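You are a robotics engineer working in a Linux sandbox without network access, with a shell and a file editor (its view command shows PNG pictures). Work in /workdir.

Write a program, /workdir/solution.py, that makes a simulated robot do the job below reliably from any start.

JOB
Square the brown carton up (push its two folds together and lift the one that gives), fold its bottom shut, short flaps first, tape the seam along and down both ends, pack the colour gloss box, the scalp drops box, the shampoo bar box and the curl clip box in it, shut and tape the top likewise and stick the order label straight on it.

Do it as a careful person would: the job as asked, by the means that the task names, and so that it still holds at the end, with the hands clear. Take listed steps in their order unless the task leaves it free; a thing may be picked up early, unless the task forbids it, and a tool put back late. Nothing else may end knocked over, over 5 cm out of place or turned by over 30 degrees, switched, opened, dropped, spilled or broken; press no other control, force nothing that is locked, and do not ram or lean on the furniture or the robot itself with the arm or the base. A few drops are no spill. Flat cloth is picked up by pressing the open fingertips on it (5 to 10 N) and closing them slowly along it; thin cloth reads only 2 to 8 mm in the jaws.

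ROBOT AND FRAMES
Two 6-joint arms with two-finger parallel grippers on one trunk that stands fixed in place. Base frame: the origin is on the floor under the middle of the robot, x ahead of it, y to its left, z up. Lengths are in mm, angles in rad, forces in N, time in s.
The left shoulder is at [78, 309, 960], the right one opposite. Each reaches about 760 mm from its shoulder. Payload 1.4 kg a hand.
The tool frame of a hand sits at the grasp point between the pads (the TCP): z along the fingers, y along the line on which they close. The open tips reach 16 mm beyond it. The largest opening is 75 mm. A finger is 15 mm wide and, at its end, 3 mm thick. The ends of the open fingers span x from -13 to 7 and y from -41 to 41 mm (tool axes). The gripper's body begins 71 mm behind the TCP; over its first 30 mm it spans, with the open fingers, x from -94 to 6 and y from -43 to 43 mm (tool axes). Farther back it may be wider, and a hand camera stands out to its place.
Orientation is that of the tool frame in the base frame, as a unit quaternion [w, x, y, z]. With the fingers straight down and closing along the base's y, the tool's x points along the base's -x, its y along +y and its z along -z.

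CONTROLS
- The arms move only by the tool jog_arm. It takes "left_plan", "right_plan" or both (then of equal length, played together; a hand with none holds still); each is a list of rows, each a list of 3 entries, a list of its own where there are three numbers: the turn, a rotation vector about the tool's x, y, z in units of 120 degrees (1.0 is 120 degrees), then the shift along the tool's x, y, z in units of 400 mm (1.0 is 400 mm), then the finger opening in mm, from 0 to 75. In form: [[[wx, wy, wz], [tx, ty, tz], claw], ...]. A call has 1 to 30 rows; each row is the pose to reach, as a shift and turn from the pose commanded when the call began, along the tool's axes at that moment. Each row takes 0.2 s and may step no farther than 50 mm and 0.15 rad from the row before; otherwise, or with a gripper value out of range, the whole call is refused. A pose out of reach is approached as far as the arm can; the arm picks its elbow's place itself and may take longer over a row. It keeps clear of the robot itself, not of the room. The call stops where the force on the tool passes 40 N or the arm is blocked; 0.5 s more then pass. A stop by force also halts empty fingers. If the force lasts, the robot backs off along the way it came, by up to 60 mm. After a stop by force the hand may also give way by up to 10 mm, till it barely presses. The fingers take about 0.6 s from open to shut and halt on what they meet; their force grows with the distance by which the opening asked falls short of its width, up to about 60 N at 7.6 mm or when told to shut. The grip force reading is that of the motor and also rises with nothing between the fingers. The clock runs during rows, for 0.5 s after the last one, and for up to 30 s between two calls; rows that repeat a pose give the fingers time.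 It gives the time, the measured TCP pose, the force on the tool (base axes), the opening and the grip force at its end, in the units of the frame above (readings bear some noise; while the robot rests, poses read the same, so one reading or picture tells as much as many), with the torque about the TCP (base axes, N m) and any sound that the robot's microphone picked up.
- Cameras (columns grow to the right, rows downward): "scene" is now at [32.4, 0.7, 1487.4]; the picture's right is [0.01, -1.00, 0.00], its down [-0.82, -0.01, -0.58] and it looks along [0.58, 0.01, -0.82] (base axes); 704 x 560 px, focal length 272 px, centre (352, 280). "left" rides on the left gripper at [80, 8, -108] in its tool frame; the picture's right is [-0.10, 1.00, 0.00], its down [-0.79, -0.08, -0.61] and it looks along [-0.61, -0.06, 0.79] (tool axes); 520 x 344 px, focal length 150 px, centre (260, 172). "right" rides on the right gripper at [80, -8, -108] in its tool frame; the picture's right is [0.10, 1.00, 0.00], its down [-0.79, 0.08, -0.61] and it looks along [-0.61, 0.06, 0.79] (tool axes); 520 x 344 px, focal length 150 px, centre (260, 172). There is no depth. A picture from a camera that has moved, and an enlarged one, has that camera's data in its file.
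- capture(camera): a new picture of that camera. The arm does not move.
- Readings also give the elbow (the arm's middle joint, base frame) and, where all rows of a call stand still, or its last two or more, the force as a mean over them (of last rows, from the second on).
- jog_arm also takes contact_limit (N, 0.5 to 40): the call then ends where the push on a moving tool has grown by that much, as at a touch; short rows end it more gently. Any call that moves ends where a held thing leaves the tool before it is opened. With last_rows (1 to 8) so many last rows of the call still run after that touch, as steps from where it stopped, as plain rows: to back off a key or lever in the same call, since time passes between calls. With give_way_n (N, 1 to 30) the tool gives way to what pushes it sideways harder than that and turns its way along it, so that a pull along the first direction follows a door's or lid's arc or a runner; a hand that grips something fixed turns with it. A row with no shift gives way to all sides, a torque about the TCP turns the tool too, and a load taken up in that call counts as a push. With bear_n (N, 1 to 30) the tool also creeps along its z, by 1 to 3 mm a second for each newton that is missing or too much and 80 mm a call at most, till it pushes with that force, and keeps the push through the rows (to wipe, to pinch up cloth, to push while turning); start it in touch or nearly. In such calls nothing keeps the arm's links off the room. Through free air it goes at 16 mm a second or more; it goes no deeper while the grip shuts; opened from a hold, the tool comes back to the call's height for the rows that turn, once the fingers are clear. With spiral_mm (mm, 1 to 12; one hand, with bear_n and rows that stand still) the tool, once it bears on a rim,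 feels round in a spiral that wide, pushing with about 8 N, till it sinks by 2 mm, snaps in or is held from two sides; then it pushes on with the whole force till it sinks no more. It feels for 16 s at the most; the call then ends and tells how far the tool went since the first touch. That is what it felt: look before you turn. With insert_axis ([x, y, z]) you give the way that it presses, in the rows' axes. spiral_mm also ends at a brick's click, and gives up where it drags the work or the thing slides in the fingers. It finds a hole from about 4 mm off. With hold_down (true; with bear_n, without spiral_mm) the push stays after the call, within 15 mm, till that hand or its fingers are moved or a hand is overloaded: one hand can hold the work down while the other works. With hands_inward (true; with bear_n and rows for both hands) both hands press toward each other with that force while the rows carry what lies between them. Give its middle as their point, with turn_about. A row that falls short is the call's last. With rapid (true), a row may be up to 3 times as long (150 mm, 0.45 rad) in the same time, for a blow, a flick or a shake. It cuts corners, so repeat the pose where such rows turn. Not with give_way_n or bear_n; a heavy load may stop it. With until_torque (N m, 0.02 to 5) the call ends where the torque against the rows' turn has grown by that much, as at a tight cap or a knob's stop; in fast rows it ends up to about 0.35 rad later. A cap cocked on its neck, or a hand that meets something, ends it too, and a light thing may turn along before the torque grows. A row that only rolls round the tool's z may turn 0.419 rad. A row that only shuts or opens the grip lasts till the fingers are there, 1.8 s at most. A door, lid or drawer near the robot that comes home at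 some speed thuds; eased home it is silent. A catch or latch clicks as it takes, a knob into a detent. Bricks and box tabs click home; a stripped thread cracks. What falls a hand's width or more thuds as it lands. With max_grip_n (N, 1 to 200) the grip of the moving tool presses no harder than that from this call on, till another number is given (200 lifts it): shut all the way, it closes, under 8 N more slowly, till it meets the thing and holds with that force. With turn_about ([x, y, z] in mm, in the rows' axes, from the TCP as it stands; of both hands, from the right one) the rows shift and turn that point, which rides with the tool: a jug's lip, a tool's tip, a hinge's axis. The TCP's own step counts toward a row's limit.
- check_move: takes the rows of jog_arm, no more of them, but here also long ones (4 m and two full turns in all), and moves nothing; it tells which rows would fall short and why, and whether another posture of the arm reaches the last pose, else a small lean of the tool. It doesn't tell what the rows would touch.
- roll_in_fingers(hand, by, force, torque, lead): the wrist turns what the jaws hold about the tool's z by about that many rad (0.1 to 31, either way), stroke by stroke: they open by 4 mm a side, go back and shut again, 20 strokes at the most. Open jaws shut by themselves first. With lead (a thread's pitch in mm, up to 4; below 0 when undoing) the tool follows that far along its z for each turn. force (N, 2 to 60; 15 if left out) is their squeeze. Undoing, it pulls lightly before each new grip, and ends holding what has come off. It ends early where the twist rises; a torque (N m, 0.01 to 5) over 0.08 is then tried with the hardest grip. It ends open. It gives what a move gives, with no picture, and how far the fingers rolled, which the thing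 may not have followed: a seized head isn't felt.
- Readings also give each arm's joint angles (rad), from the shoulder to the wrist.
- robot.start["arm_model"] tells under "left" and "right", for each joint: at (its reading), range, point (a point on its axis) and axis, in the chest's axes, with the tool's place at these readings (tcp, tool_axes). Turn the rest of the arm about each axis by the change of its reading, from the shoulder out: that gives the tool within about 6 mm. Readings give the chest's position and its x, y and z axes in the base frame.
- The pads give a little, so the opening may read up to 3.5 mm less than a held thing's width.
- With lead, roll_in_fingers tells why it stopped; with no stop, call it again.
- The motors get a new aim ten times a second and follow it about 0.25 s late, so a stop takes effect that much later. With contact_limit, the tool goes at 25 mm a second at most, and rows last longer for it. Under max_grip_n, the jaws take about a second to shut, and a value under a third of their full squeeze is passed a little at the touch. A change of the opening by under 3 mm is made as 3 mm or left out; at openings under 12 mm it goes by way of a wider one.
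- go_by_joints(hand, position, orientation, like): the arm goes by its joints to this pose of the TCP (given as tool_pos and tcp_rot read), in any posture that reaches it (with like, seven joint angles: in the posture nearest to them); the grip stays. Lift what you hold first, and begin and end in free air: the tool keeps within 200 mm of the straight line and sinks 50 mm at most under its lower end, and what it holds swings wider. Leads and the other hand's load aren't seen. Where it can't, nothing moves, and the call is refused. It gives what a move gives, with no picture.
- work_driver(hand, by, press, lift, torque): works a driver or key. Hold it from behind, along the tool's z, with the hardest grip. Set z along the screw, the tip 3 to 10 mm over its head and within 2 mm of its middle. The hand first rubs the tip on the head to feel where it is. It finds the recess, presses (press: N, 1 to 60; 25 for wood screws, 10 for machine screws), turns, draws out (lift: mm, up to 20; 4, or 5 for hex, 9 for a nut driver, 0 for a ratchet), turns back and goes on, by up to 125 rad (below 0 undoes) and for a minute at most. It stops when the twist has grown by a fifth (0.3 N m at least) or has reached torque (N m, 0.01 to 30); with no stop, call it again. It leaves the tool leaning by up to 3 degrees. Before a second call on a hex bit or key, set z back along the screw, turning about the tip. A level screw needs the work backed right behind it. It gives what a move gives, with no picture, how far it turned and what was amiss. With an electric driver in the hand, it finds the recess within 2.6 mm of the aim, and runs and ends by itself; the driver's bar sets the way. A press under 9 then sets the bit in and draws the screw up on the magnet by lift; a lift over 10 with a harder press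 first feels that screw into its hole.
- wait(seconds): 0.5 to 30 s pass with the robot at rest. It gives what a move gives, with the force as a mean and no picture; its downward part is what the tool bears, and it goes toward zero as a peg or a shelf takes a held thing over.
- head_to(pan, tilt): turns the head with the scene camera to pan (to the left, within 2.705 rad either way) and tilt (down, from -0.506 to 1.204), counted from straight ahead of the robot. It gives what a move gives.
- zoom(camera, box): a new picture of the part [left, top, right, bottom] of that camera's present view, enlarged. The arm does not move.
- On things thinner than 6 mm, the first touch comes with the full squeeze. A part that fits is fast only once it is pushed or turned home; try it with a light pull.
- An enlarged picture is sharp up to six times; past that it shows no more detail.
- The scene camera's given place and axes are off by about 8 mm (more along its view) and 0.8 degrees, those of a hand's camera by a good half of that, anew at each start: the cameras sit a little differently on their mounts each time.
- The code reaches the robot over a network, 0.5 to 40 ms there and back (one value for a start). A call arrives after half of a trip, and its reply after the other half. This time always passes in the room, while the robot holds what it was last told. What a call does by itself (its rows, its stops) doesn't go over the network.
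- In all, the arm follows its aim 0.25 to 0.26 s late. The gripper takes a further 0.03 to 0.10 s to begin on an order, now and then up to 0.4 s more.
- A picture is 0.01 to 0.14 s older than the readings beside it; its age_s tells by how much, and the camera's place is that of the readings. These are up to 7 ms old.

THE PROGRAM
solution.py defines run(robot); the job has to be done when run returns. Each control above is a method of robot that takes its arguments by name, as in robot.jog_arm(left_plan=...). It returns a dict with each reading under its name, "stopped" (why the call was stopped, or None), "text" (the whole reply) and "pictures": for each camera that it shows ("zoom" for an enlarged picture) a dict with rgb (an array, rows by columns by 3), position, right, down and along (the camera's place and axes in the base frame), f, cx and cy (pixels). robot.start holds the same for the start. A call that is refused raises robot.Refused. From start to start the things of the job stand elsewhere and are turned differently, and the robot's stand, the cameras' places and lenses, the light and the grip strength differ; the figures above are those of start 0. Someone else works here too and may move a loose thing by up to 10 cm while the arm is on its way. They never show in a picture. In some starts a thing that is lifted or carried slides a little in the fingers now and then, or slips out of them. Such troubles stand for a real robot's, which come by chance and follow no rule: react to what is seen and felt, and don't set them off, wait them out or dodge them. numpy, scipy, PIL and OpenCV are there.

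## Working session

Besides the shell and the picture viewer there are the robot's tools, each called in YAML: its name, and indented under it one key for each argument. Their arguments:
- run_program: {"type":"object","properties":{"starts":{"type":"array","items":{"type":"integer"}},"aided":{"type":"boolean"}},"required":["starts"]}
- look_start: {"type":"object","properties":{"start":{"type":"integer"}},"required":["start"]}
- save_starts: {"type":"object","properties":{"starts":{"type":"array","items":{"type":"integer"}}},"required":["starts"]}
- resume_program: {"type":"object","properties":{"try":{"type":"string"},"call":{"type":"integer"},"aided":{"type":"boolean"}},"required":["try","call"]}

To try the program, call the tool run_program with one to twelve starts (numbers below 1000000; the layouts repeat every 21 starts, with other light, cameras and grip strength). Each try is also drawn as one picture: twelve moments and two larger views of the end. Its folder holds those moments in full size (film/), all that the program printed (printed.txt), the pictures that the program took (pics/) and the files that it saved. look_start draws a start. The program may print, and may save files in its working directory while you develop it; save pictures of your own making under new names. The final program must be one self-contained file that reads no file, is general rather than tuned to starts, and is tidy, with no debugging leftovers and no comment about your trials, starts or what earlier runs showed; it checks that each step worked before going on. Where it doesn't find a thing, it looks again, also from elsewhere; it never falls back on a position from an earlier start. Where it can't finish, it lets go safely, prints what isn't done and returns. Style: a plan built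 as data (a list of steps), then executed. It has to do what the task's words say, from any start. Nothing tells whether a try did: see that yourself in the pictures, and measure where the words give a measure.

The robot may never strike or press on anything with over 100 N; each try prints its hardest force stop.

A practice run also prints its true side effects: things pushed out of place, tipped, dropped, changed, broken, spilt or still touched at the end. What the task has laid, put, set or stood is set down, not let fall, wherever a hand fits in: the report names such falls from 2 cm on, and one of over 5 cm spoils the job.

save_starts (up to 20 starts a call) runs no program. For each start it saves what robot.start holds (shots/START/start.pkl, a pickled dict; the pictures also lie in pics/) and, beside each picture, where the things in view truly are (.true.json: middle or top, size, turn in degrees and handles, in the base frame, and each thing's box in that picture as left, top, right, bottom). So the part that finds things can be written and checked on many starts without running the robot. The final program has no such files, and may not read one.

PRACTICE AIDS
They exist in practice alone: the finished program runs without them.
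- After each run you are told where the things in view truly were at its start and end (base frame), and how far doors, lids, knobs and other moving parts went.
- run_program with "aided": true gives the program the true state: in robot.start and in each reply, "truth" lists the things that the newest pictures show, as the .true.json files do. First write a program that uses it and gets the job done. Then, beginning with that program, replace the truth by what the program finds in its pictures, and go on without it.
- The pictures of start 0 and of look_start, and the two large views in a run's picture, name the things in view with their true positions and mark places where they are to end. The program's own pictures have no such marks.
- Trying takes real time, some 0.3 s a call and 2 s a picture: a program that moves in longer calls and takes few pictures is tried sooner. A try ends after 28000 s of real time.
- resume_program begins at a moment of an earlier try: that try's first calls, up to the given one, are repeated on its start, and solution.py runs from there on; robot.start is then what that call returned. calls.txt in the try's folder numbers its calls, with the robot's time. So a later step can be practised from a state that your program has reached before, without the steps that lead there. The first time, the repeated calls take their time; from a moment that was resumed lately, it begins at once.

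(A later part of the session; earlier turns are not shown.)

```bash
cd /workdir && cat src/60_job.py
```

```text
# ---------------------------------------------------------------- the job

PARKED = {hand: Way(vec(170, 560 * side, 1000), rot(EZ, 60 * side) @ DOWN) for hand, side in SIDE.items()}
ABOVE_THE_TABLE = standing(620, -100, TABLE, 0, (700, 760, HEIGHT + 2 * FLAP))


@dataclass
class Held:
    """A thing in a hand: where it was taken from, and how it sits in the tool's axes."""
    name: str
    hand: str
    origin: Solid
    seat: Solid

    def at(self, thing, force=ZERO):
        """The waypoint that brings it to this place."""
        R = thing.axes @ self.seat.axes.T
        return Way(thing.centre - R @ self.seat.centre, R, 0.0, force, ZERO)


class Job:
    """What is known of the table, and the means to look and to move."""

    def __init__(self, robot):
        self.body = Body(robot)
        self.eyes = Eyes(self.body)
        self.things = {}
        self.carton = FLAT
        self.held = self.work_spot = self.packing_spot = self.lane = self.gun_home = None
        self.taped = set()

    def solids(self, *without):
        solids = TRUNK + [thing.bears(part) for name, thing in self.things.items() if name not in without for part in kind_for(name, thing).bulk]
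        return solids + ([] if "carton" in without else self.carton.solids())

    def screens(self, name):
        """What may stand between a camera and this thing."""
        goods = [self.carton.shell.bears(box) for box in self.carton.goods.values()]
        return self.solids(name, "table", *((GUN, "label feeder") if name == LABEL else ()))[len(TRUNK):] + goods

    def top(self, margin=0):
        """The table's top: from where to where it reaches in x and in y."""
        corners = self.things["table"].corners()[:, :2]
        return np.column_stack([np.sort(corners, 0)[3] + margin, np.sort(corners, 0)[4] - margin])

    def on_table(self, solids):
        """How far within the table's rim these solids lie."""
        points, (low, high) = np.vstack([solid.corners()[:, :2] for solid in solids]), self.top().T
        return min((points - low).min(), (high - points).min())

    def idle(self, hand):
        return not self.body.arms[hand].goal.force.any() and not (self.held and self.held.hand == hand)

    def travel(self, exact=0, shun=(), **goals):
        """Through free air; a hand that has nothing to do gets out of the way."""
        away = {h: PARKED[h] for h, arm in self.body.arms.items() if self.idle(h) and norm(arm.goal.p - PARKED[h].p) > 1}
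        self.body.travel([*self.solids(), *shun], exact, **{**away, **goals})

    def park(self, *hands):
        self.body.travel(self.solids(), **{hand: PARKED[hand] for hand in hands or SIDE})

    def aim(self, stations, options):
        """For each hand, those of its optional tool axes with which it takes its stations most easily, apart from the other hand; and the ease.

        stations(hand, axes) gives the waypoints, each among its solids.
        """
        ranked = {}
        for hand, choices in options.items():
            eases = [(least(self.body.eases(hand, stations(hand, R))), R) for R in choices]
            ranked[hand] = [(ease, R, [self.body.arms[hand].spheres_at(way)[6:] for way, _ in stations(hand, R)])
                            for ease, R in sorted(eases, key=lambda pair: pair[1][2, 2] / 20 - pair[0])[:60]]

        def checks(choice):
            yield from (ease for ease, _, _ in choice)
            for one, other in combinations(choice, 2):
                yield from (apart(a, b) / 25 for a, b in zip(one[2], other[2]))

        choice, ease = best_of([(sum(1 + R[2, 2] for _, R, _ in choice) / 40, choice) for choice in product(*ranked.values())], checks)
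        log("aim", round(ease, 2), [(h[0], round(e, 2), R[:, 2].round(2).tolist(), R[:, 0].round(2).tolist()) for h, (e, R, _) in zip(ranked, choice or ())])
        return {hand: R for hand, (_, R, _) in zip(ranked, choice or ())}, ease


def least(eases):
    """The least of some eases, 1 at most; one under 0 is bad enough."""
    low = 1.0
    for ease in eases:
        low = min(low, ease)
        if low < 0:
            break
    return low


def feasible(found, what):
    """What a search found, if it can be done at all."""
    option, ease = found
    if ease < 0.05:
        raise Failed(f"no way to {what}")
    return option


@lru_cache(maxsize=None)
def downward(most):
    """Tool axes that lean by up to so much from straight down, to all sides and at every roll."""
    leans = [(0, 0)] + [(lean, side) for lean in range(12, most + 1, 12) for side in np.linspace(0, 360, 6 + lean // 4, endpoint=False)]
    return [rot(heading(side + 90), -lean) @ rot(EZ, roll) @ DOWN for lean, side in leans for roll in range(0, 360, 30)]


def astride(across, leans=range(-60, 61, 5)):
    """Tool axes that close along this level line, at any lean."""
    return [frame(rot(across, lean) @ -EZ, y=side * across) for lean in leans for side in (1, -1)]


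def view(job, hand, target, toward, distance, span, shun=()):
    """A picture of the target from a hand's camera, looking past its fingers and what they hold in about this direction."""
    arm, other, solids = job.body.arms[hand], job.body.arms[OTHER[hand]], [*job.solids(), *shun]
    (eye, axes), other = job.eyes.mounts[hand], other.spheres_at(other.goal)
    own = np.vstack([hand_spheres(hand, round(arm.goal.grip))[:-3], arm.load.spheres])
    ranges = np.linalg.norm(own[:, :3] - eye, axis=1)
    rays = [rot(EY, up) @ rot(axes[:, 1], aside) @ axes[:, 2] for up, aside in product((0, 15, 30), (-45, -30, 0, 30, 45))]
    rays = [ray for ray in rays if (np.arccos((own[:, :3] - eye) @ ray / ranges) - np.arcsin(np.minimum(own[:, 3] / ranges, 1))).min() > 0.12]
    straight = frame(toward, x=vec(0.3, 0.2, 0.9))
    options = []
    for lean, ray, roll in product((0, 20, 40), rays, range(0, 360, 30)):
        for side in range(0, 360, 45 if lean else 360):
            R = straight @ rot(heading(side), lean) @ rot(EZ, roll) @ frame(ray, y=EY).T
            way = Way(target - R @ (eye + distance * ray), R, arm.goal.grip)
            options.append((lean / 100 + norm(arm.solve(way) - arm.q) / 8, way))

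    def checks(way):
        yield from job.body.eases(hand, [(way, solids)])
        yield min(gaps(arm.spheres_at(way), solids).min() / 25, apart(arm.spheres_at(way), other) / 60)

    job.travel(shun=shun, **{hand: feasible(best_of(options, checks), "get a good view")})
    return job.eyes.look(hand, target, span)


def clear_picture(job, solids, span, movable=tuple(SIDE)):
    """A picture of these solids from the head, with an arm parked first if it hides much of them and is free to go."""
    points = np.vstack([solid.outline()[:, :3] for solid in solids])
    whole, arms = job.eyes.placed(job.eyes.whole["scene"]), job.body.arms
    column, row = np.clip(whole.pixels(points), 0, whole.size - 1).astype(int).T
    hiding = [hand for hand in movable if whole.covered(arms[hand].spheres(arms[hand].q, arms[hand].width))[row, column].mean() > 0.12]
    if hiding:
        job.park(*hiding)
    return job.eyes.look("scene", points.mean(0), span)


def glances(job, solids, span, movable=tuple(SIDE)):
    """Pictures in which a thing should show, each with how far from its last place to seek it there:
    one close up from the head, and if the arms are free a wide one and one from each hand, high over all that may stand on the table."""
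    yield clear_picture(job, solids, span, movable), 120
    if len(movable) == 2:
        middle = np.mean([solid.centre for solid in solids], 0)
        job.park()
        yield job.eyes.look("scene", middle, span + 500), 330
        for hand in SIDE:
            with suppress(Failed):
                yield view(job, hand, middle, unit(level(middle - shoulder_of(hand))) - 1.2 * EZ, 450, 1000, [ABOVE_THE_TABLE]), 330


def find(job, name):
    thing = job.things[name]
    kind, place, others = kind_for(name, thing), place_of(thing), job.screens(name)
    for picture, reach in glances(job, kind.parts(place), 320 + max(kind.size)):
        found = kind.confirm(place, [picture], others)
        if found is None:
            found = kind.seek(round_about(place, reach), [picture], others)
        if found is not None:
            job.things[name] = kind.at(*found)
            return job.things[name]
    raise Failed(f"the {name} is not to be seen")


def seen_from(job, hand, name, thing):
    """The exact place of a thing that should lie here, as the hand over it sees it; None if it is not there."""
    kind = replace(kind_for(name, thing), foot=thing.centre[2] - thing.size[2] / 2)
    found = kind.confirm(np.r_[place_of(thing), 0], [job.eyes.look(hand, thing.centre, 2.2 * max(thing.size))], job.screens(name))
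    return None if found is None else kind.at(*found)


def scan_flap(job, carton, picture, key):
    """The carton with this flap at the angle at which its own edges lie best on the picture's."""
    others = [solid for solid in carton.solids() if norm(solid.centre - carton.flap(*key).centre) > 1] + job.screens("carton")

    def support(angle):
        tracing = Tracing(picture, [carton.folded(key[:1], key[1], angle).flap(*key)], others, None, 12)
        return (tracing.scores(np.zeros(len(tracing.owner))) - 0.4).sum() - abs(angle - carton.flaps[key]) / 12

    return carton.folded(key[:1], key[1], max(range(-20, 93, 2), key=support))


def fit_carton(job, known, picture, flaps, shear):
    """The carton as the picture shows it near this guess, and how well it fits."""
    def fitted(guess, doubt):
        def carton(v):
            return guess.placed(*v[:3], angle=v[3], flaps={**guess.flaps, **dict(zip(flaps, v[4:]))})

        values = np.r_[place_of(guess), guess.angle, [guess.flaps[key] for key in flaps]]
        found, score = fit(lambda v: carton(v).solids(), values, (5, 5, 3, shear, *[doubt] * len(flaps)), [picture], job.screens("carton"), reaches=(14, 6, 3))
        return carton(found), score

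    carton, score = fitted(known, 0)
    for key in 2 * list(flaps):
        carton = scan_flap(job, carton, picture, key)
    return fitted(carton, 3) if flaps else (carton, score)


def measure(job, *guesses, flaps=(), shear=0.0, movable=tuple(SIDE)):
    """Look at the carton and note how it stands: as known, or as one of these guesses. These flaps may have moved, and its squareness by about shear."""
    for picture, reach in glances(job, job.carton.solids(), 600, movable):
        maps, twists = edge_maps(picture), range(-reach // 4, reach // 4 + 1, 4)
        moved = [guess.placed(*place_of(guess) + sweep(picture, maps, guess.solids(), job.screens("carton"), guess.centre, reach, twists))
                 for guess in (job.carton, *guesses)]
        carton, score = max((fit_carton(job, guess, picture, flaps, shear) for guess in (job.carton, *moved)), key=lambda pair: pair[1])
        if score > 0.39:
            job.carton = carton
            return carton
    raise Failed("the carton is not as it should be")
```

```bash
cd /workdir && cat src/10_geometry.py src/30_things.py
```

```text
"""Makes up a flat carton, packs four boxes in it, tapes it shut and labels it.

Lengths are in mm, forces in N, and angles in degrees except those of the joints.
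"""
from contextlib import suppress
from dataclasses import dataclass, field, replace
from functools import cached_property, lru_cache
from itertools import combinations, product

import cv2
import numpy as np
from scipy import ndimage, optimize, sparse
from scipy.spatial.transform import Rotation

# ---------------------------------------------------------------- geometry

EX, EY, EZ = np.eye(3)
ZERO = np.zeros(3)


class Failed(Exception):
    """A step did not come out as it should."""


def vec(*values):
    return np.array(values, float)


def grid(*ranges):
    return [vec(*values) for values in product(*(np.arange(*limits) for limits in ranges))]


def norm(v):
    return float(np.linalg.norm(v))


def unit(v):
    return np.asarray(v, float) / norm(v)


def sin(degrees):
    return np.sin(np.radians(degrees))


def cos(degrees):
    return np.cos(np.radians(degrees))


def heading(degrees):
    return vec(cos(degrees), sin(degrees), 0)


def azimuth(v):
    return float(np.degrees(np.arctan2(v[1], v[0])))


def wrap(degrees, period=360):
    return (degrees + period / 2) % period - period / 2


def level(v):
    return vec(v[0], v[1], 0)


def rot(axis, degrees):
    return Rotation.from_rotvec(unit(axis) * np.radians(degrees)).as_matrix()


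def rotvec(R):
    return Rotation.from_matrix(R).as_rotvec()


def turned(v):
    return Rotation.from_rotvec(v).as_matrix()


def frame(z, x=None, y=None):
    """Axes with the given z, and x or y as near to the given one as can be."""
    z = unit(z)
    if x is None:
        x = np.cross(y, z)
    x = unit(x - z * (z @ x))
    return np.column_stack([x, np.cross(z, x), z])


@dataclass
class Solid:
    """A box in space: its middle, its axes as columns, and its size along them."""
    centre: np.ndarray
    axes: np.ndarray
    size: np.ndarray

    def at(self, x, y, z):
        return self.centre + self.axes @ vec(x, y, z)

    @property
    def yaw(self):
        return azimuth(self.axes[:, 0])

    def bears(self, part):
        """A solid given in this one's axes, as it is in space."""
        return replace(part, centre=self.at(*part.centre), axes=self.axes @ part.axes)

    def local(self, other):
        """A solid as it is in this one's axes."""
        return replace(other, centre=(other.centre - self.centre) @ self.axes, axes=self.axes.T @ other.axes)

    def moved(self, shift, twist=0.0):
        return replace(self, centre=self.centre + shift, axes=rot(EZ, twist) @ self.axes)

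    def corners(self):
        return self.centre + np.array(list(product((-0.5, 0.5), repeat=3))) * self.size @ self.axes.T

    def edges(self, eye=None):
        """The two ends of each edge, in its own axes."""
        corners = np.array(list(product((-0.5, 0.5), repeat=3))) * self.size
        return np.array([(corners[i], corners[i | bit]) for bit in (4, 2, 1) for i in range(8) if not i & bit])

    def slabs(self):
        """The normals of its pairs of faces, and their distances from the middle."""
        return self.axes.T, self.size / 2

    def outline(self):
        """Points along the edges, as spheres of no size."""
        points = np.concatenate([np.linspace(a, b, int(norm(b - a) / 20) + 2) for a, b in Solid.edges(self)])
        return np.column_stack([self.centre + points @ self.axes.T, np.zeros(len(points))])

    def hides(self, eye, points):
        normals, halves = self.slabs()
        start, run = normals @ (eye - self.centre), (points - eye) @ normals.T + 1e-9
        crossings = np.sort([(side * np.maximum(halves - 0.3, 0) - start) / run for side in (-1, 1)], axis=0)
        return crossings[0].max(1).clip(0) < crossings[1].min(1).clip(None, 1)


class Drum(Solid):
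    """A cylinder along its z."""

    def edges(self, eye=EX):
        """Its rims, and its two flanks as they show from the eye."""
        local, (radius, _, half) = (eye - self.centre) @ self.axes, self.size / 2
        spread = np.degrees(np.arccos(min(radius / max(norm(local[:2]), 1), 1)))
        flanks = [[radius * heading(azimuth(local) + side * spread) + z * EZ for z in (-half, half)] for side in (-1, 1)]
        return np.array(flanks + [[radius * heading(a + b) + z * EZ for b in (-6, 6)] for a in range(0, 360, 12) for z in (-half, half)])

    def slabs(self):
        normals = np.array([EZ] + [heading(a) for a in range(0, 180, 20)])
        return normals @ self.axes.T, np.r_[self.size[2], np.full(9, 0.98 * self.size[0])] / 2


def place_of(thing):
    return vec(*thing.centre[:2], thing.yaw)


def standing(x, y, floor, yaw, size):
    return Solid(vec(x, y, floor + size[2] / 2), rot(EZ, yaw), vec(*size))


def gaps(spheres, solids):
    """Distance of each sphere (x, y, z, radius) from the nearest of the solids."""
    centres, axes, sizes = (np.array([getattr(s, k) for s in solids]) for k in ("centre", "axes", "size"))
    d = np.abs((spheres[None, :, :3] - centres[:, None]) @ axes) - sizes[:, None] / 2
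    return (np.linalg.norm(np.maximum(d, 0), axis=2) + np.minimum(d.max(2), 0)).min(0) - spheres[:, 3]


def clearance(solids, others):
    return float(gaps(np.vstack([solid.outline() for solid in solids]), others).min())


def best_of(options, checks, enough=np.inf):
    """The best of some (cost, option) pairs, and its ease: the least that its checks give, 1 at most. An option is worth its ease less its cost.

    The checks are drawn one by one, and no more of them once the option cannot win; the first option that is easy enough ends the search.
    """
    best, easy, worth = None, -np.inf, -np.inf
    for cost, option in sorted(options, key=lambda pair: pair[0]):
        if 1 - cost <= worth or easy >= enough:
            break
        ease = 1.0
        for value in checks(option):
            ease = min(ease, value)
            if ease - cost <= worth:
                break
        else:
            best, easy, worth = option, ease, ease - cost
    return best, easy


# ---------------------------------------------------------------- the things of the job

TABLE = 740.0
LENGTH, WIDTH, HEIGHT, BOARD, FLAP = 220.0, 150.0, 96.0, 3.5, 76.0
WALLS = ("front", "right", "back", "left")
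LONG, SHORT = WALLS[::2], WALLS[1::2]
BOTTOM, TOP = -1, 1
BOXES = {"colour gloss box": (36, 125, 36), "scalp drops box": (36, 100, 36), "shampoo bar box": (50, 70, 30), "curl clip box": (45, 65, 25)}
LABEL = "order label"
TRUNK = [standing(0, 0, 0, 0, (100, 100, 1550)), standing(10, 0, 832, 0, (304, 864, 29))]


@dataclass
class Carton:
    """Its axes run along the front wall from right to left, from front to back, and from bottom to top.

    The angle between its walls is 2 when it is flat; a flap's angle is 0 in line with its wall and 90 when shut.
    """
    centre: np.ndarray
    axes: np.ndarray
    angle: float = 90.0
    flaps: dict = field(default_factory=lambda: dict.fromkeys(product(WALLS, (BOTTOM, TOP)), 0.0))
    goods: dict = field(default_factory=dict)

    @property
    def shell(self):
        return Solid(self.centre, self.axes, vec(LENGTH, WIDTH, HEIGHT))

    @property
    def along(self):
        return self.axes[:, 0]

    @property
    def yaw(self):
        return azimuth(self.along)

    def creases(self):
        """The middles of the four creases between the walls, from the front wall's left end round."""
        long, short = LENGTH * self.along, WIDTH * (sin(self.angle) * self.axes[:, 1] - cos(self.angle) * self.along)
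        return [self.centre + (i * long + j * short) / 2 for i, j in ((1, -1), (-1, -1), (-1, 1), (1, 1))]

    def wall(self, name):
        """A wall, with its x along it, its y inward and its z toward the top."""
        k = WALLS.index(name)
        a, b = (self.creases() * 2)[k:k + 2]
        axes = frame(self.axes[:, 2], x=a - b)
        return Solid((a + b) / 2 - axes[:, 1] * BOARD / 2, axes, vec(norm(a - b), BOARD, HEIGHT - (0, 8)[k % 2]))

    def hinge(self, name, end):
        """The middle of a flap's crease, the way its wall runs on from there, and the way inward."""
        wall = self.wall(name)
        return wall.at(0, 0, end * wall.size[2] / 2), end * wall.axes[:, 2], wall.axes[:, 1]

    def on_flap(self, name, end, angle, radius, off=0.0):
        """A point so far from a flap's crease and so far off its outer face, with the flap at this angle."""
        point, on, inward = self.hinge(name, end)
        return point + radius * (cos(angle) * on + sin(angle) * inward) + (BOARD / 2 + off) * (sin(angle) * on - cos(angle) * inward)

    def flap(self, name, end):
        wall, point = self.wall(name), self.hinge(name, end)[0]
        middle = self.on_flap(name, end, self.flaps[name, end], FLAP / 2, -BOARD / 2)
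        return Solid(middle, frame(middle - point, x=wall.axes[:, 0]), vec(wall.size[0] - 4, BOARD, FLAP))

    def solids(self):
        return [self.wall(name) for name in WALLS] + [self.flap(*key) for key in self.flaps]

    def holds(self, thing):
        return self.axes[2, 2] > 0.9 and bool((np.abs(self.shell.local(thing).centre[:2]) < self.shell.size[:2] / 2).all())

    def floor(self):
        return min(solid.corners()[:, 2].min() for solid in self.solids())

    def put(self, xy, axes=None, **changes):
        """The same carton at rest on the table somewhere else."""
        there = replace(self, centre=vec(xy[0], xy[1], 0), axes=self.axes if axes is None else axes, **changes)
        return replace(there, centre=there.centre + (TABLE - there.floor()) * EZ)

    def placed(self, x, y, yaw, **changes):
        return self.put((x, y), rot(EZ, yaw - self.yaw) @ self.axes, **changes)

    def folded(self, names, end, angle):
        return replace(self, flaps={**self.flaps, **{(name, end): angle for name in names}})

    def sheared(self, angle):
        """At another angle, with the front wall where it is."""
        there = replace(self, angle=angle)
        return replace(there, centre=self.centre + self.creases()[0] - there.creases()[0])


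# The tape gun, in its own axes: from the handle to the roller, toward the blade's side, and up as it lies.
GUN, GUN_WEIGHT, GUN_MASS_CENTRE = "tape gun", 4.5, vec(18, -2, -2)
HANDLE, ROLL, ROLLER = vec(-50, -17.5, -4), vec(36, 10, -2), vec(141.5, -49.5, -2)
GUN_SPHERES = np.array([(u, -17.5, -2, 18) for u in range(-140, -30, 22)] + [(*(ROLL + 30 * heading(a)), 33) for a in range(0, 360, 60)]
                       + [(141.5, -49.5, n, 13) for n in (-16, 0, 16)] + [(100, -30, -18, 18), (122, -35, -14, 17), (122, -32, 12, 15)])
```

```bash
cd /workdir && cat src/70_carton.py src/74_tape.py src/76_pack.py
```

```text
# ---------------------------------------------------------------- squaring and turning the carton

WORK_YAW = 105.0


class Squaring:
    """The hands' places for squaring a flat carton: the left one pins the ledge by which the lower layer's flap
    stands out, and so holds the left fold, while the right one pushes the right fold toward it and lifts it."""

    def __init__(self, flat):
        self.along = along = unit(level(flat.along))
        self.away = away = np.cross(along, EZ)
        left_fold, self.hinge = (level(crease) + TABLE * EZ for crease in flat.creases()[:2])
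        self.ledge = left_fold - 115 * along - (HEIGHT / 2 + FLAP) * away
        self.pin = frame(0.75 * away - 0.4 * along - EZ, y=away)
        self.slant = frame(0.3 * away + 0.7 * along - 0.7 * EZ, x=-away)

    def pinning(self, depth, height, force=ZERO):
        return tip_at(self.ledge + depth * self.away + height * EZ, self.pin, force=force)

    def pushing(self, angle, radius, tilt=None, push=0.0, height=0.0):
        R = self.slant if tilt is None else frame(sin(tilt) * self.along - cos(tilt) * EZ, x=-self.away)
        point = self.hinge + radius * (sin(angle) * EZ - cos(angle) * self.along) + height * EZ
        return tip_at(point, R, force=push * (self.along + EZ / 3))


def squaring_eases(job, flat):
    plan, around, loose = Squaring(flat), job.solids("carton"), job.solids("carton", "table")
    yield (plan.ledge[0] - job.top()[0, 0]) / 20
    yield from job.body.eases("right", [(way, around) for way in (plan.pushing(0, 166, 25), plan.pushing(21, 141, 45), plan.pushing(137, 110))])
    yield from job.body.eases("left", [(plan.pinning(-8, 4), around)])
    yield from (clearance(flat.sheared(angle).solids(), loose) / 10 for angle in (2, 135))


def lay_ready(job):
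    """Slide the flat carton to where it can be squared and bent past square without touching anything."""
    for _ in range(4):
        start = measure(job)
        if least(squaring_eases(job, start)) > 0.55:
            return
        options = [(norm(shift[:2]) / 400 + abs(yaw - start.yaw) / 200, start.placed(*start.centre[:2] + shift, yaw))
                   for shift in grid((-60, 121, 10), (-90, 121, 10)) for yaw in range(75, 111, 5)]
        goal, ease = best_of(options, lambda flat: squaring_eases(job, flat))
        log('lay', place_of(start), '->', place_of(goal), round(ease, 2))
        if ease < least(squaring_eases(job, start)) + 0.15:
            break
        course = [start.placed(*place_of(start) + f * (place_of(goal) - place_of(start))) for f in np.linspace(0, 1, 5)]
        drag(job, "carton", {hand: [there.shell.at(115 * side, 3, 0) for there in course] for hand, side in SIDE.items()}, 6)
        job.carton = goal
    feasible((None, least(squaring_eases(job, measure(job)))), "square the carton")


def pin_ledge(job, plan):
    body = job.body
    body.move(plan.pinning(-8, 10), exact=1)
    body.move(plan.pinning(-8, 0, -2 * EZ), hold=2, tag='table')
    table = body.left.tip[2] - TABLE
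    for depth in (-8, 1, 5, 8):
        body.move(plan.pinning(depth, table + 6), exact=3)
    body.move(plan.pinning(8, table + 3, 2 * plan.away - 12 * EZ), hold=2, tag='press')


def lying_guesses(carton):
    return [carton.sheared(angle) for angle in (2, 20, 40, 60, 80, 95)]


def square_up(job):
    """Open the carton and bend it past square, so that its creases spring back to square."""
    body = job.body
    if measure(job, *lying_guesses(job.carton), shear=8).angle < 12:
        lay_ready(job)
    start = job.carton
    if start.angle > 80:
        return
    plan = Squaring(start)
    arc = [(0, 142, 25, 2, -6), (6, 141, 25, 3), (13, 141, 32, 3), (21, 141, 45, 3),
           (30, 135, None, 3), (42, 125, None, 3), (60, 120, None, 1), (80, 120, None, 1), (100, 120, None, 1)]
    first = max((k for k, point in enumerate(arc) if point[0] < start.angle - 12), default=0)
    angle, _, tilt = arc[first][:3]
    job.travel(left=plan.pinning(-12, 35), right=plan.pushing(angle, 166 + 14 * (first > 0), tilt, height=35 * (first < 2)))
    pin_ledge(job, plan)
    if first == 0:
        body.move(right=plan.pushing(0, 166, 25, height=10), exact=1)
        body.move(right=plan.pushing(0, 166, 25, height=-6), hold=2)
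    body.move(right=plan.pushing(*arc[first]), step=4, hold=2, tag='touch')
    if first < 3:
        body.move(right=[plan.pushing(*point) for point in arc[first + 1:4]], step=3, turn=2, hold=1, tag='lift')
        job.carton = start.sheared(22)
        if measure(job, start, shear=6, movable=()).angle < 10:
            raise Failed("the fold does not lift")
    body.move(right=[plan.pushing(*point) for point in arc[max(first, 4):]], step=8, turn=3)
    body.move(right=[plan.pushing(120, 112), plan.pushing(137, 110)], step=8, hold=2, tag='over')
    job.carton = start.sheared(88)
    body.wait(7)
    body.move(right=[plan.pushing(angle, 110) for angle in (120, 100, 80, 60)], step=12)
    body.move([plan.pinning(8, 15), plan.pinning(-35, 30)], plan.pushing(60, 150), step=15)
    if measure(job, *lying_guesses(job.carton), shear=8).angle < 80:
        raise Failed("the carton does not stay square")


def on_flap(flap, hold, grip):
    """The jaws on a flap: so far along it, slanted so much in its plane, and with the camera to this side."""
    shift, slant, side = hold
    along, normal, out = flap.axes.T
    return Way(flap.at(shift, 0, 10), frame(sin(slant) * along - cos(slant) * out, y=side * normal), grip, ZERO, ZERO)


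def raising(start, x, y, yaw):
    """The poses through which the lying carton turns up over its far edge, or the standing one slides, to stand at this place."""
    axis, twist, lying, course = unit(level(start.along)), wrap(yaw - start.yaw, 180), start.axes[2, 2] > -0.9, []
    for angle, share, lift in ((0, 0, 0), (15, 0.1, 10), (30, 0.4, 14), (55, 0.8, 14), (78, 1, 12), (90, 1, -3)):
        there = start.put(start.centre[:2] + share * (vec(x, y) - start.centre[:2]), rot(EZ, share * twist) @ rot(axis, lying * angle) @ start.axes)
        course.append(replace(there, centre=there.centre + lift * EZ))
    return [start.folded(["back"], BOTTOM, -15) if lying else start] + course[1:]


def stand_up(job):
    """Take the carton by a flap, which leaves it square, and stand it on the flaps of its top at the work spot."""
    body, start, key = job.body, measure(job, shear=3), ("back", BOTTOM)
    if start.axes[2, 2] < -0.9 and norm(start.centre[:2] - job.work_spot) < 65 and abs(wrap(start.yaw - WORK_YAW, 180)) < 20:
        return
    around, loose = job.solids("carton"), job.solids("carton", "table")
    options = []
    for dx, dy, yaw in product((0, 20, 40), (0, -20, 20, -40, 40), (WORK_YAW, 95)):
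        course = raising(start, *job.work_spot + (dx, dy), yaw)
        room = min(clearance(there.solids(), loose) for there in course[2:]) / 12
        among = [(there.flap(*key), around + [s for s in there.solids() if norm(s.centre - there.flap(*key).centre) > 1]) for there in course]
        options += [((dx + abs(dy)) / 200 + (WORK_YAW - yaw) / 100 + (abs(shift) + abs(slant)) / 500, (hand, (shift, slant, side), course, room, among))
                    for hand, shift, slant, side in product(SIDE, (0, -25, 25, -50, 50), range(-60, 61, 10), (1, -1))]

    def checks(option):
        hand, hold, _, room, among = option
        yield room
        yield from body.eases(hand, [(on_flap(flap, hold, 50 if k in (0, 5) else 4), solids) for k, (flap, solids) in enumerate(among)])

    found = best_of(options, checks)
    hand, hold, course, _, _ = feasible(found, "stand the carton up")
    log('hold', hand, hold, place_of(course[-1]), round(found[1], 2))
    arm, grasp = body.arms[hand], on_flap(course[0].flap(*key), hold, 0.0)
    round_it = replace(on_flap(start.flap(*key), hold, 50), R=grasp.R)
    job.travel(**{hand: round_it.moved(-70 * grasp.R[:, 2])})
    body.move(**{hand: round_it}, step=15, exact=1)
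    body.move(**{hand: grasp}, hold=9, max_grip_n=25, tag='clamped')
    if not 1 < arm.width < 8:
        raise Failed("the flap is not in the fingers")
    body.move(**{hand: [on_flap(there.flap(*key), hold, 0.0) for there in course[1:-1]]}, step=14, turn=5, tag='led')
    body.move(**{hand: on_flap(course[-1].flap(*key), hold, 0.0)}, step=8, turn=4, exact=1, tag='set')
    body.move(**{hand: Way(grip=50.0)}, hold=2, max_grip_n=200)
    body.move(**{hand: arm.goal.moved(-55 * arm.goal.R[:, 2])}, step=20)
    job.carton = course[-1].put(course[-1].centre)
    if measure(job, start, shear=3).axes[2, 2] > -0.9:
        raise Failed("the carton has fallen back")


def pinch_spots(carton, axis, point):
    """Spots on the two walls across this axis of the carton, in line with this point, for the hand on either side:
    each one's place and the way into its wall, in the carton's axes."""
    side, spots = np.sign(carton.axes[1, axis]), {}
    for hand in SIDE:
        wall = max(map(carton.wall, WALLS), key=lambda wall: -side * SIDE[hand] * wall.axes[:, 1] @ carton.axes[:, axis])
        inward = wall.axes[:, 1]
        spots[hand] = (point - ((point - wall.centre) @ inward + BOARD / 2) * inward - carton.centre) @ carton.axes, inward @ carton.axes
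    return spots


@dataclass
class Lead:
    """The carton's way through some poses, led by a fingertip on each of two spots that push so hard and weigh on it so much."""
    course: list
    spots: dict
    force: float
    weighs: tuple = (0.0,)

    def touch(self, hand, R, k, push):
        there, (place, way) = self.course[k], self.spots[hand]
        tip = touching(there.shell.at(*place), there.axes @ way, R, push)
        return replace(tip, force=tip.force - self.weighs[min(k, len(self.weighs) - 1)] * EZ) if push > 0 else tip

    def plan(self, job):
        """The tool axes for each hand, and the ease."""
        last, around = len(self.course) - 1, job.solids("carton")
        room = min(clearance(there.solids(), job.solids("carton", "table")) for there in self.course[last // 2:]) / 10
        if room < 0:
            return None, room
        marks = [(0, -25), (last, -25)] + [(k, 0) for k in {0, last // 3, 2 * last // 3, last}]
        among = [around + self.course[k].solids() for k, _ in marks]
        options = {h: [R for R in downward(72) if min(R[:, 2] @ there.axes @ way for there in self.course) > 0.25] for h, (_, way) in self.spots.items()}
        R, ease = job.aim(lambda h, axes: [(self.touch(h, axes, *mark), solids) for mark, solids in zip(marks, among)], options)
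        return R, min(ease, room)

    def run(self, job):
        body, last, R = job.body, len(self.course) - 1, feasible(self.plan(job), "lead the carton")

        def both(stations, push):
            return {h: [self.touch(h, R[h], k, push) for k in stations] for h in SIDE}

        job.travel(**{h: self.touch(h, R[h], 0, -25) for h in SIDE})
        body.move(**both([0], -7), exact=2, tag='near')
        body.move(**both([0], self.force), step=4, hold=1)
        for k in range(1, last + 1, 3):
            body.move(**both(range(k, min(k + 3, last + 1)), self.force), step=10, hold=1)
        body.move(**both([last], 0), step=4)
        body.move(**both([last], -25), step=8)
        job.carton = self.course[-1]


def shoving(start, xy, twist, axis):
    course = [start.placed(*start.centre[:2] + f * (xy - start.centre[:2]), start.yaw + f * twist)
              for f in np.linspace(0, 1, 4 + int(abs(twist) / 12))]
    return Lead(course, pinch_spots(start, axis, start.centre + 22 * EZ), 4 + len(start.goods) / 4)


def bring(job, xy, yaw, slack=20):
    """Slide and turn the carton to this place, a stroke at a time, each by a pair of walls that face the hands."""
    for _ in range(8):
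        start = job.carton
        turn = (yaw - start.yaw + 100) % 360 - 100
        if abs(turn) < slack / 3 and norm(xy - start.centre[:2]) < slack:
            return
        options = []
        for axis in (0, 1):
            line = azimuth(start.axes[:, axis]) % 180
            if abs(start.axes[2, axis]) < 0.1 and 25 < line < 155:
                twists = {float(np.clip(turn, min(limit - line, 0), max(180 - limit - line, 0))) for limit in (32, 42, 52, 62)}
                options += [(abs(turn - twist) / 100 + abs(line + twist / 2 - 90) / 1000, shoving(start, xy, twist, axis)) for twist in twists
                            if abs(twist) > 10 or twist == turn]
        feasible(best_of(options, lambda lead: [lead.plan(job)[1]], 0.6), "turn the carton").run(job)
        measure(job, shear=1)
    raise Failed("the carton does not get to its place")


def seam_way(carton):
    """Along the carton, toward the robot's left."""
    return unit(level(carton.along)) * np.sign(carton.along[1])


def nearest_yaw(carton, yaw):
    return carton.yaw + wrap(yaw - carton.yaw, 180)


def tipping(start):
    """The carton tips away from the robot onto its next face, held by its end walls near their upper far corner."""
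    axis = seam_way(start)
    away = np.cross(axis, EZ)

    def extent(carton):
        spread = np.vstack([solid.corners() for solid in carton.solids()])
        return (spread @ away).max(), spread[spread[:, 2] < TABLE + 1.5] @ away

    far, course = extent(start)[0], []
    for angle in (0, 6, 14, 24, 34, 45, 57, 70, 82, 90):
        there = start.put(start.centre[:2], rot(axis, angle) @ start.axes)
        out, feet = extent(there)
        shift = min(far - (feet.max() if angle < 90 else feet.min()), far + 100 - out)
        course.append(replace(there, centre=there.centre + shift * away))
    corner = max(start.wall("left").corners(), key=lambda point: point @ (away + EZ))
    return Lead(course, pinch_spots(start, 0, corner - 16 * (away + EZ)), 5, (0, 1.5, 1.5, 1.5, 1, 0.5))


def turn_upright(job):
    """Tip the carton over twice, each time from a place with room behind it."""
    for _ in range(4):
        start = measure(job)
        if start.axes[2, 2] > 0.9:
            return
        near = job.top()[0, 0] + 62
        places = [start.placed(x, job.work_spot[1] + dy, nearest_yaw(start, yaw)) for x, dy, yaw in product((max(near, 370), near), (0, -40, 40, -80), (90, 100))]
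        options = [(0.1 + 0.01 * k, there) for k, there in enumerate(places)] + [(0, start)]
        there = feasible(best_of(options, lambda there: [tipping(there).plan(job)[1]], 0.6), "tip the carton over")
        bring(job, there.centre[:2], there.yaw, 15)
        before = job.carton
        tipping(before).run(job)
        measure(job, before)
    raise Failed("the carton does not tip over")


# ---------------------------------------------------------------- taping

HALF = LENGTH / 2 + BOARD
WORKING_HOLD = on_handle(20, -1)
# The roller's way up the right end and over its edge: along the seam, above it, the handle's pitch, and the push along and down.
UP_THE_END = [(-HALF - 12, -8, 125, 6, -1), (-HALF - 9, 8, 110, 4, 0), (-HALF + 4, 12, 100, 2, 4)]


def gun_eases(job, gun):
    yield from hold_eases(job, GUN, gun, "right", WORKING_HOLD, 1)


def turn_gun_handy(job):
    """Lay the gun so that the right hand can take it the way that it works with it."""
    home, others = job.things[GUN], job.solids(GUN, "table", "carton")
    work = np.array([(*job.work_spot, TABLE + 30, 0)])
    goals = []
    for dx, dy, yaw in grid((-210, 31, 30), (-120, 91, 30), (20, 71, 10)):
        gun = KINDS[GUN].at(home.centre[0] + dx, home.centre[1] + dy, yaw)
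        parts = [gun.bears(part) for part in KINDS[GUN].bulk]
        if job.on_table(parts) > 0 and gaps(work, parts).min() > 215 and clearance(parts, others) > 25 and (ease := least(gun_eases(job, gun))) > 0.3:
            goals.append((norm((dx, dy)) / 600 + abs(yaw - home.yaw) / 300 + 1 - ease, gun))
    carry(job, GUN, *feasible(best_carry(job, GUN, home, goals, ["right"]), "turn the tape gun"))


def take_gun(job):
    gun = find(job, GUN)
    job.gun_home = job.gun_home or gun
    if least(gun_eases(job, gun)) < 0.3:
        turn_gun_handy(job)
        find(job, GUN)
    take(job, GUN, "right", WORKING_HOLD)


def return_gun(job):
    for _ in range(3):
        gun = find(job, GUN)
        if norm(gun.centre - job.gun_home.centre) < 15 and abs(wrap(gun.yaw - job.gun_home.yaw)) < 8:
            return
        carry(job, GUN, *feasible(best_carry(job, GUN, gun, [(0, job.gun_home)], ["right"]), "put the tape gun back"))
    raise Failed("the tape gun does not get back to its place")


def rolling(job, along, above, pitch, ahead=0.0, down=0.0):
    """The gun with its roller so far along the seam and above it, its handle so steeply ahead, and pushing so hard ahead and down."""
    d = seam_way(job.carton)
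    u, w = -cos(pitch) * d - sin(pitch) * EZ, cos(pitch) * EZ - sin(pitch) * d
    axes, roller, force = np.column_stack([u, w, np.cross(u, w)]), on_seam(job.carton, along, above), ahead * d - down * EZ
    way = job.held.at(Solid(roller - axes @ ROLLER, axes, ZERO), force)
    return replace(way, torque=np.cross(roller - way.p, force) / 1000)


def roll_on(job, points, **pace):
    job.body.move(right=[rolling(job, *point) for point in points], hold=1, **pace, tag='roll')
    check_held(job)
    if job.body.right.miss()[0] > 22:
        raise Failed("the tape gun is caught")


def tape(job, end):
    """Tape one end wall from below, over its edge and on along the seam, while the left hand holds the carton and its flaps."""
    body, carton = job.body, measure(job, flaps=[(name, end) for name in LONG], shear=1)
    wall = max((name for name in SHORT if (name, end) not in job.taped), key=lambda name: carton.wall(name).axes[:, 1] @ heading(WORK_YAW))
    bring(job, job.work_spot, WORK_YAW + 180 * (wall == "left"), 30)
    take_gun(job)
    hold_shut(job, end)
    job.travel(right=rolling(job, -HALF - 45, -58, 125))
    reseat(job)
    body.move(right=rolling(job, -HALF - 22, -58, 125), step=10, exact=2, tag='near')
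    roll_on(job, [(-HALF - 12, -58, 125, 6)] * 2, step=4)
    for point in UP_THE_END:
        roll_on(job, [point], step=3, turn=3)
    roll_on(job, [(-60, 12, 85, 1.5, 6), (-32, 12, 80, 1.5, 6)], step=6, turn=3)
    body.move(left=[body.left.goal.moved(ZERO, ZERO), body.left.goal.moved(45 * EZ, ZERO)], step=15)
    job.park("left")
    roll_on(job, [(40, 12, 70, 1.5, 6)], step=8)
    body.move(right=[rolling(job, 40, 12, 70), rolling(job, 40, 55, 70)], step=8)
    put(job, job.held.origin)
    if min(flap_angles(job, LONG, end, 55)) < 82:
        raise Failed("the tape does not hold the flaps")
    job.carton = job.carton.folded(WALLS, end, 90)
    view(job, "right", on_seam(job.carton, -HALF, -30), seam_way(job.carton) - 0.4 * EZ, 230, 220)
    job.taped.add((wall, end))


# ---------------------------------------------------------------- packing

# Two stacks at the right end leave room to bend the left flap well past shut.
# Each box's place along the seam and aside, the height of what it lies on, and how it is tipped to keep the fingers off the wall.
SLOTS = dict(zip(BOXES, ((-42, 26, 0, 5), (-50, -26, 0, 5), (-60, 27, 36, 8), (-60, -30, 36, 8))))


def slot(carton, name, tipped=False):
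    along, aside, under, tip = SLOTS[name]
    x, y, _ = on_seam(carton, along, 0, aside)
    box = standing(x, y, TABLE + 2 * BOARD + 0.75 + under, azimuth(seam_way(carton)) - 90, BOXES[name])
    return replace(box, axes=box.axes @ rot(EY, -np.sign(aside) * tip), centre=box.centre + sin(tip) * 18 * EZ) if tipped else box


def plan_packing(job, name):
    return best_carry(job, name, job.things[name], either_way(slot(job.carton, name, True)))


def pack(job, name):
    measure(job, flaps=[(wall, TOP) for wall in WALLS])
    bring(job, job.packing_spot, nearest_yaw(job.carton, WORK_YAW))
    find(job, name)
    how, ease = plan_packing(job, name)
    if ease < 0.25:
        set_aside(job, name)
        find(job, name)
        how = feasible(plan_packing(job, name), f"pack the {name}")
    carry(job, name, *how)
    box = seen_from(job, how[0], name, slot(job.carton, name))
    del job.things[name]
    job.carton.goods[name] = job.carton.shell.local(box or slot(job.carton, name))
```

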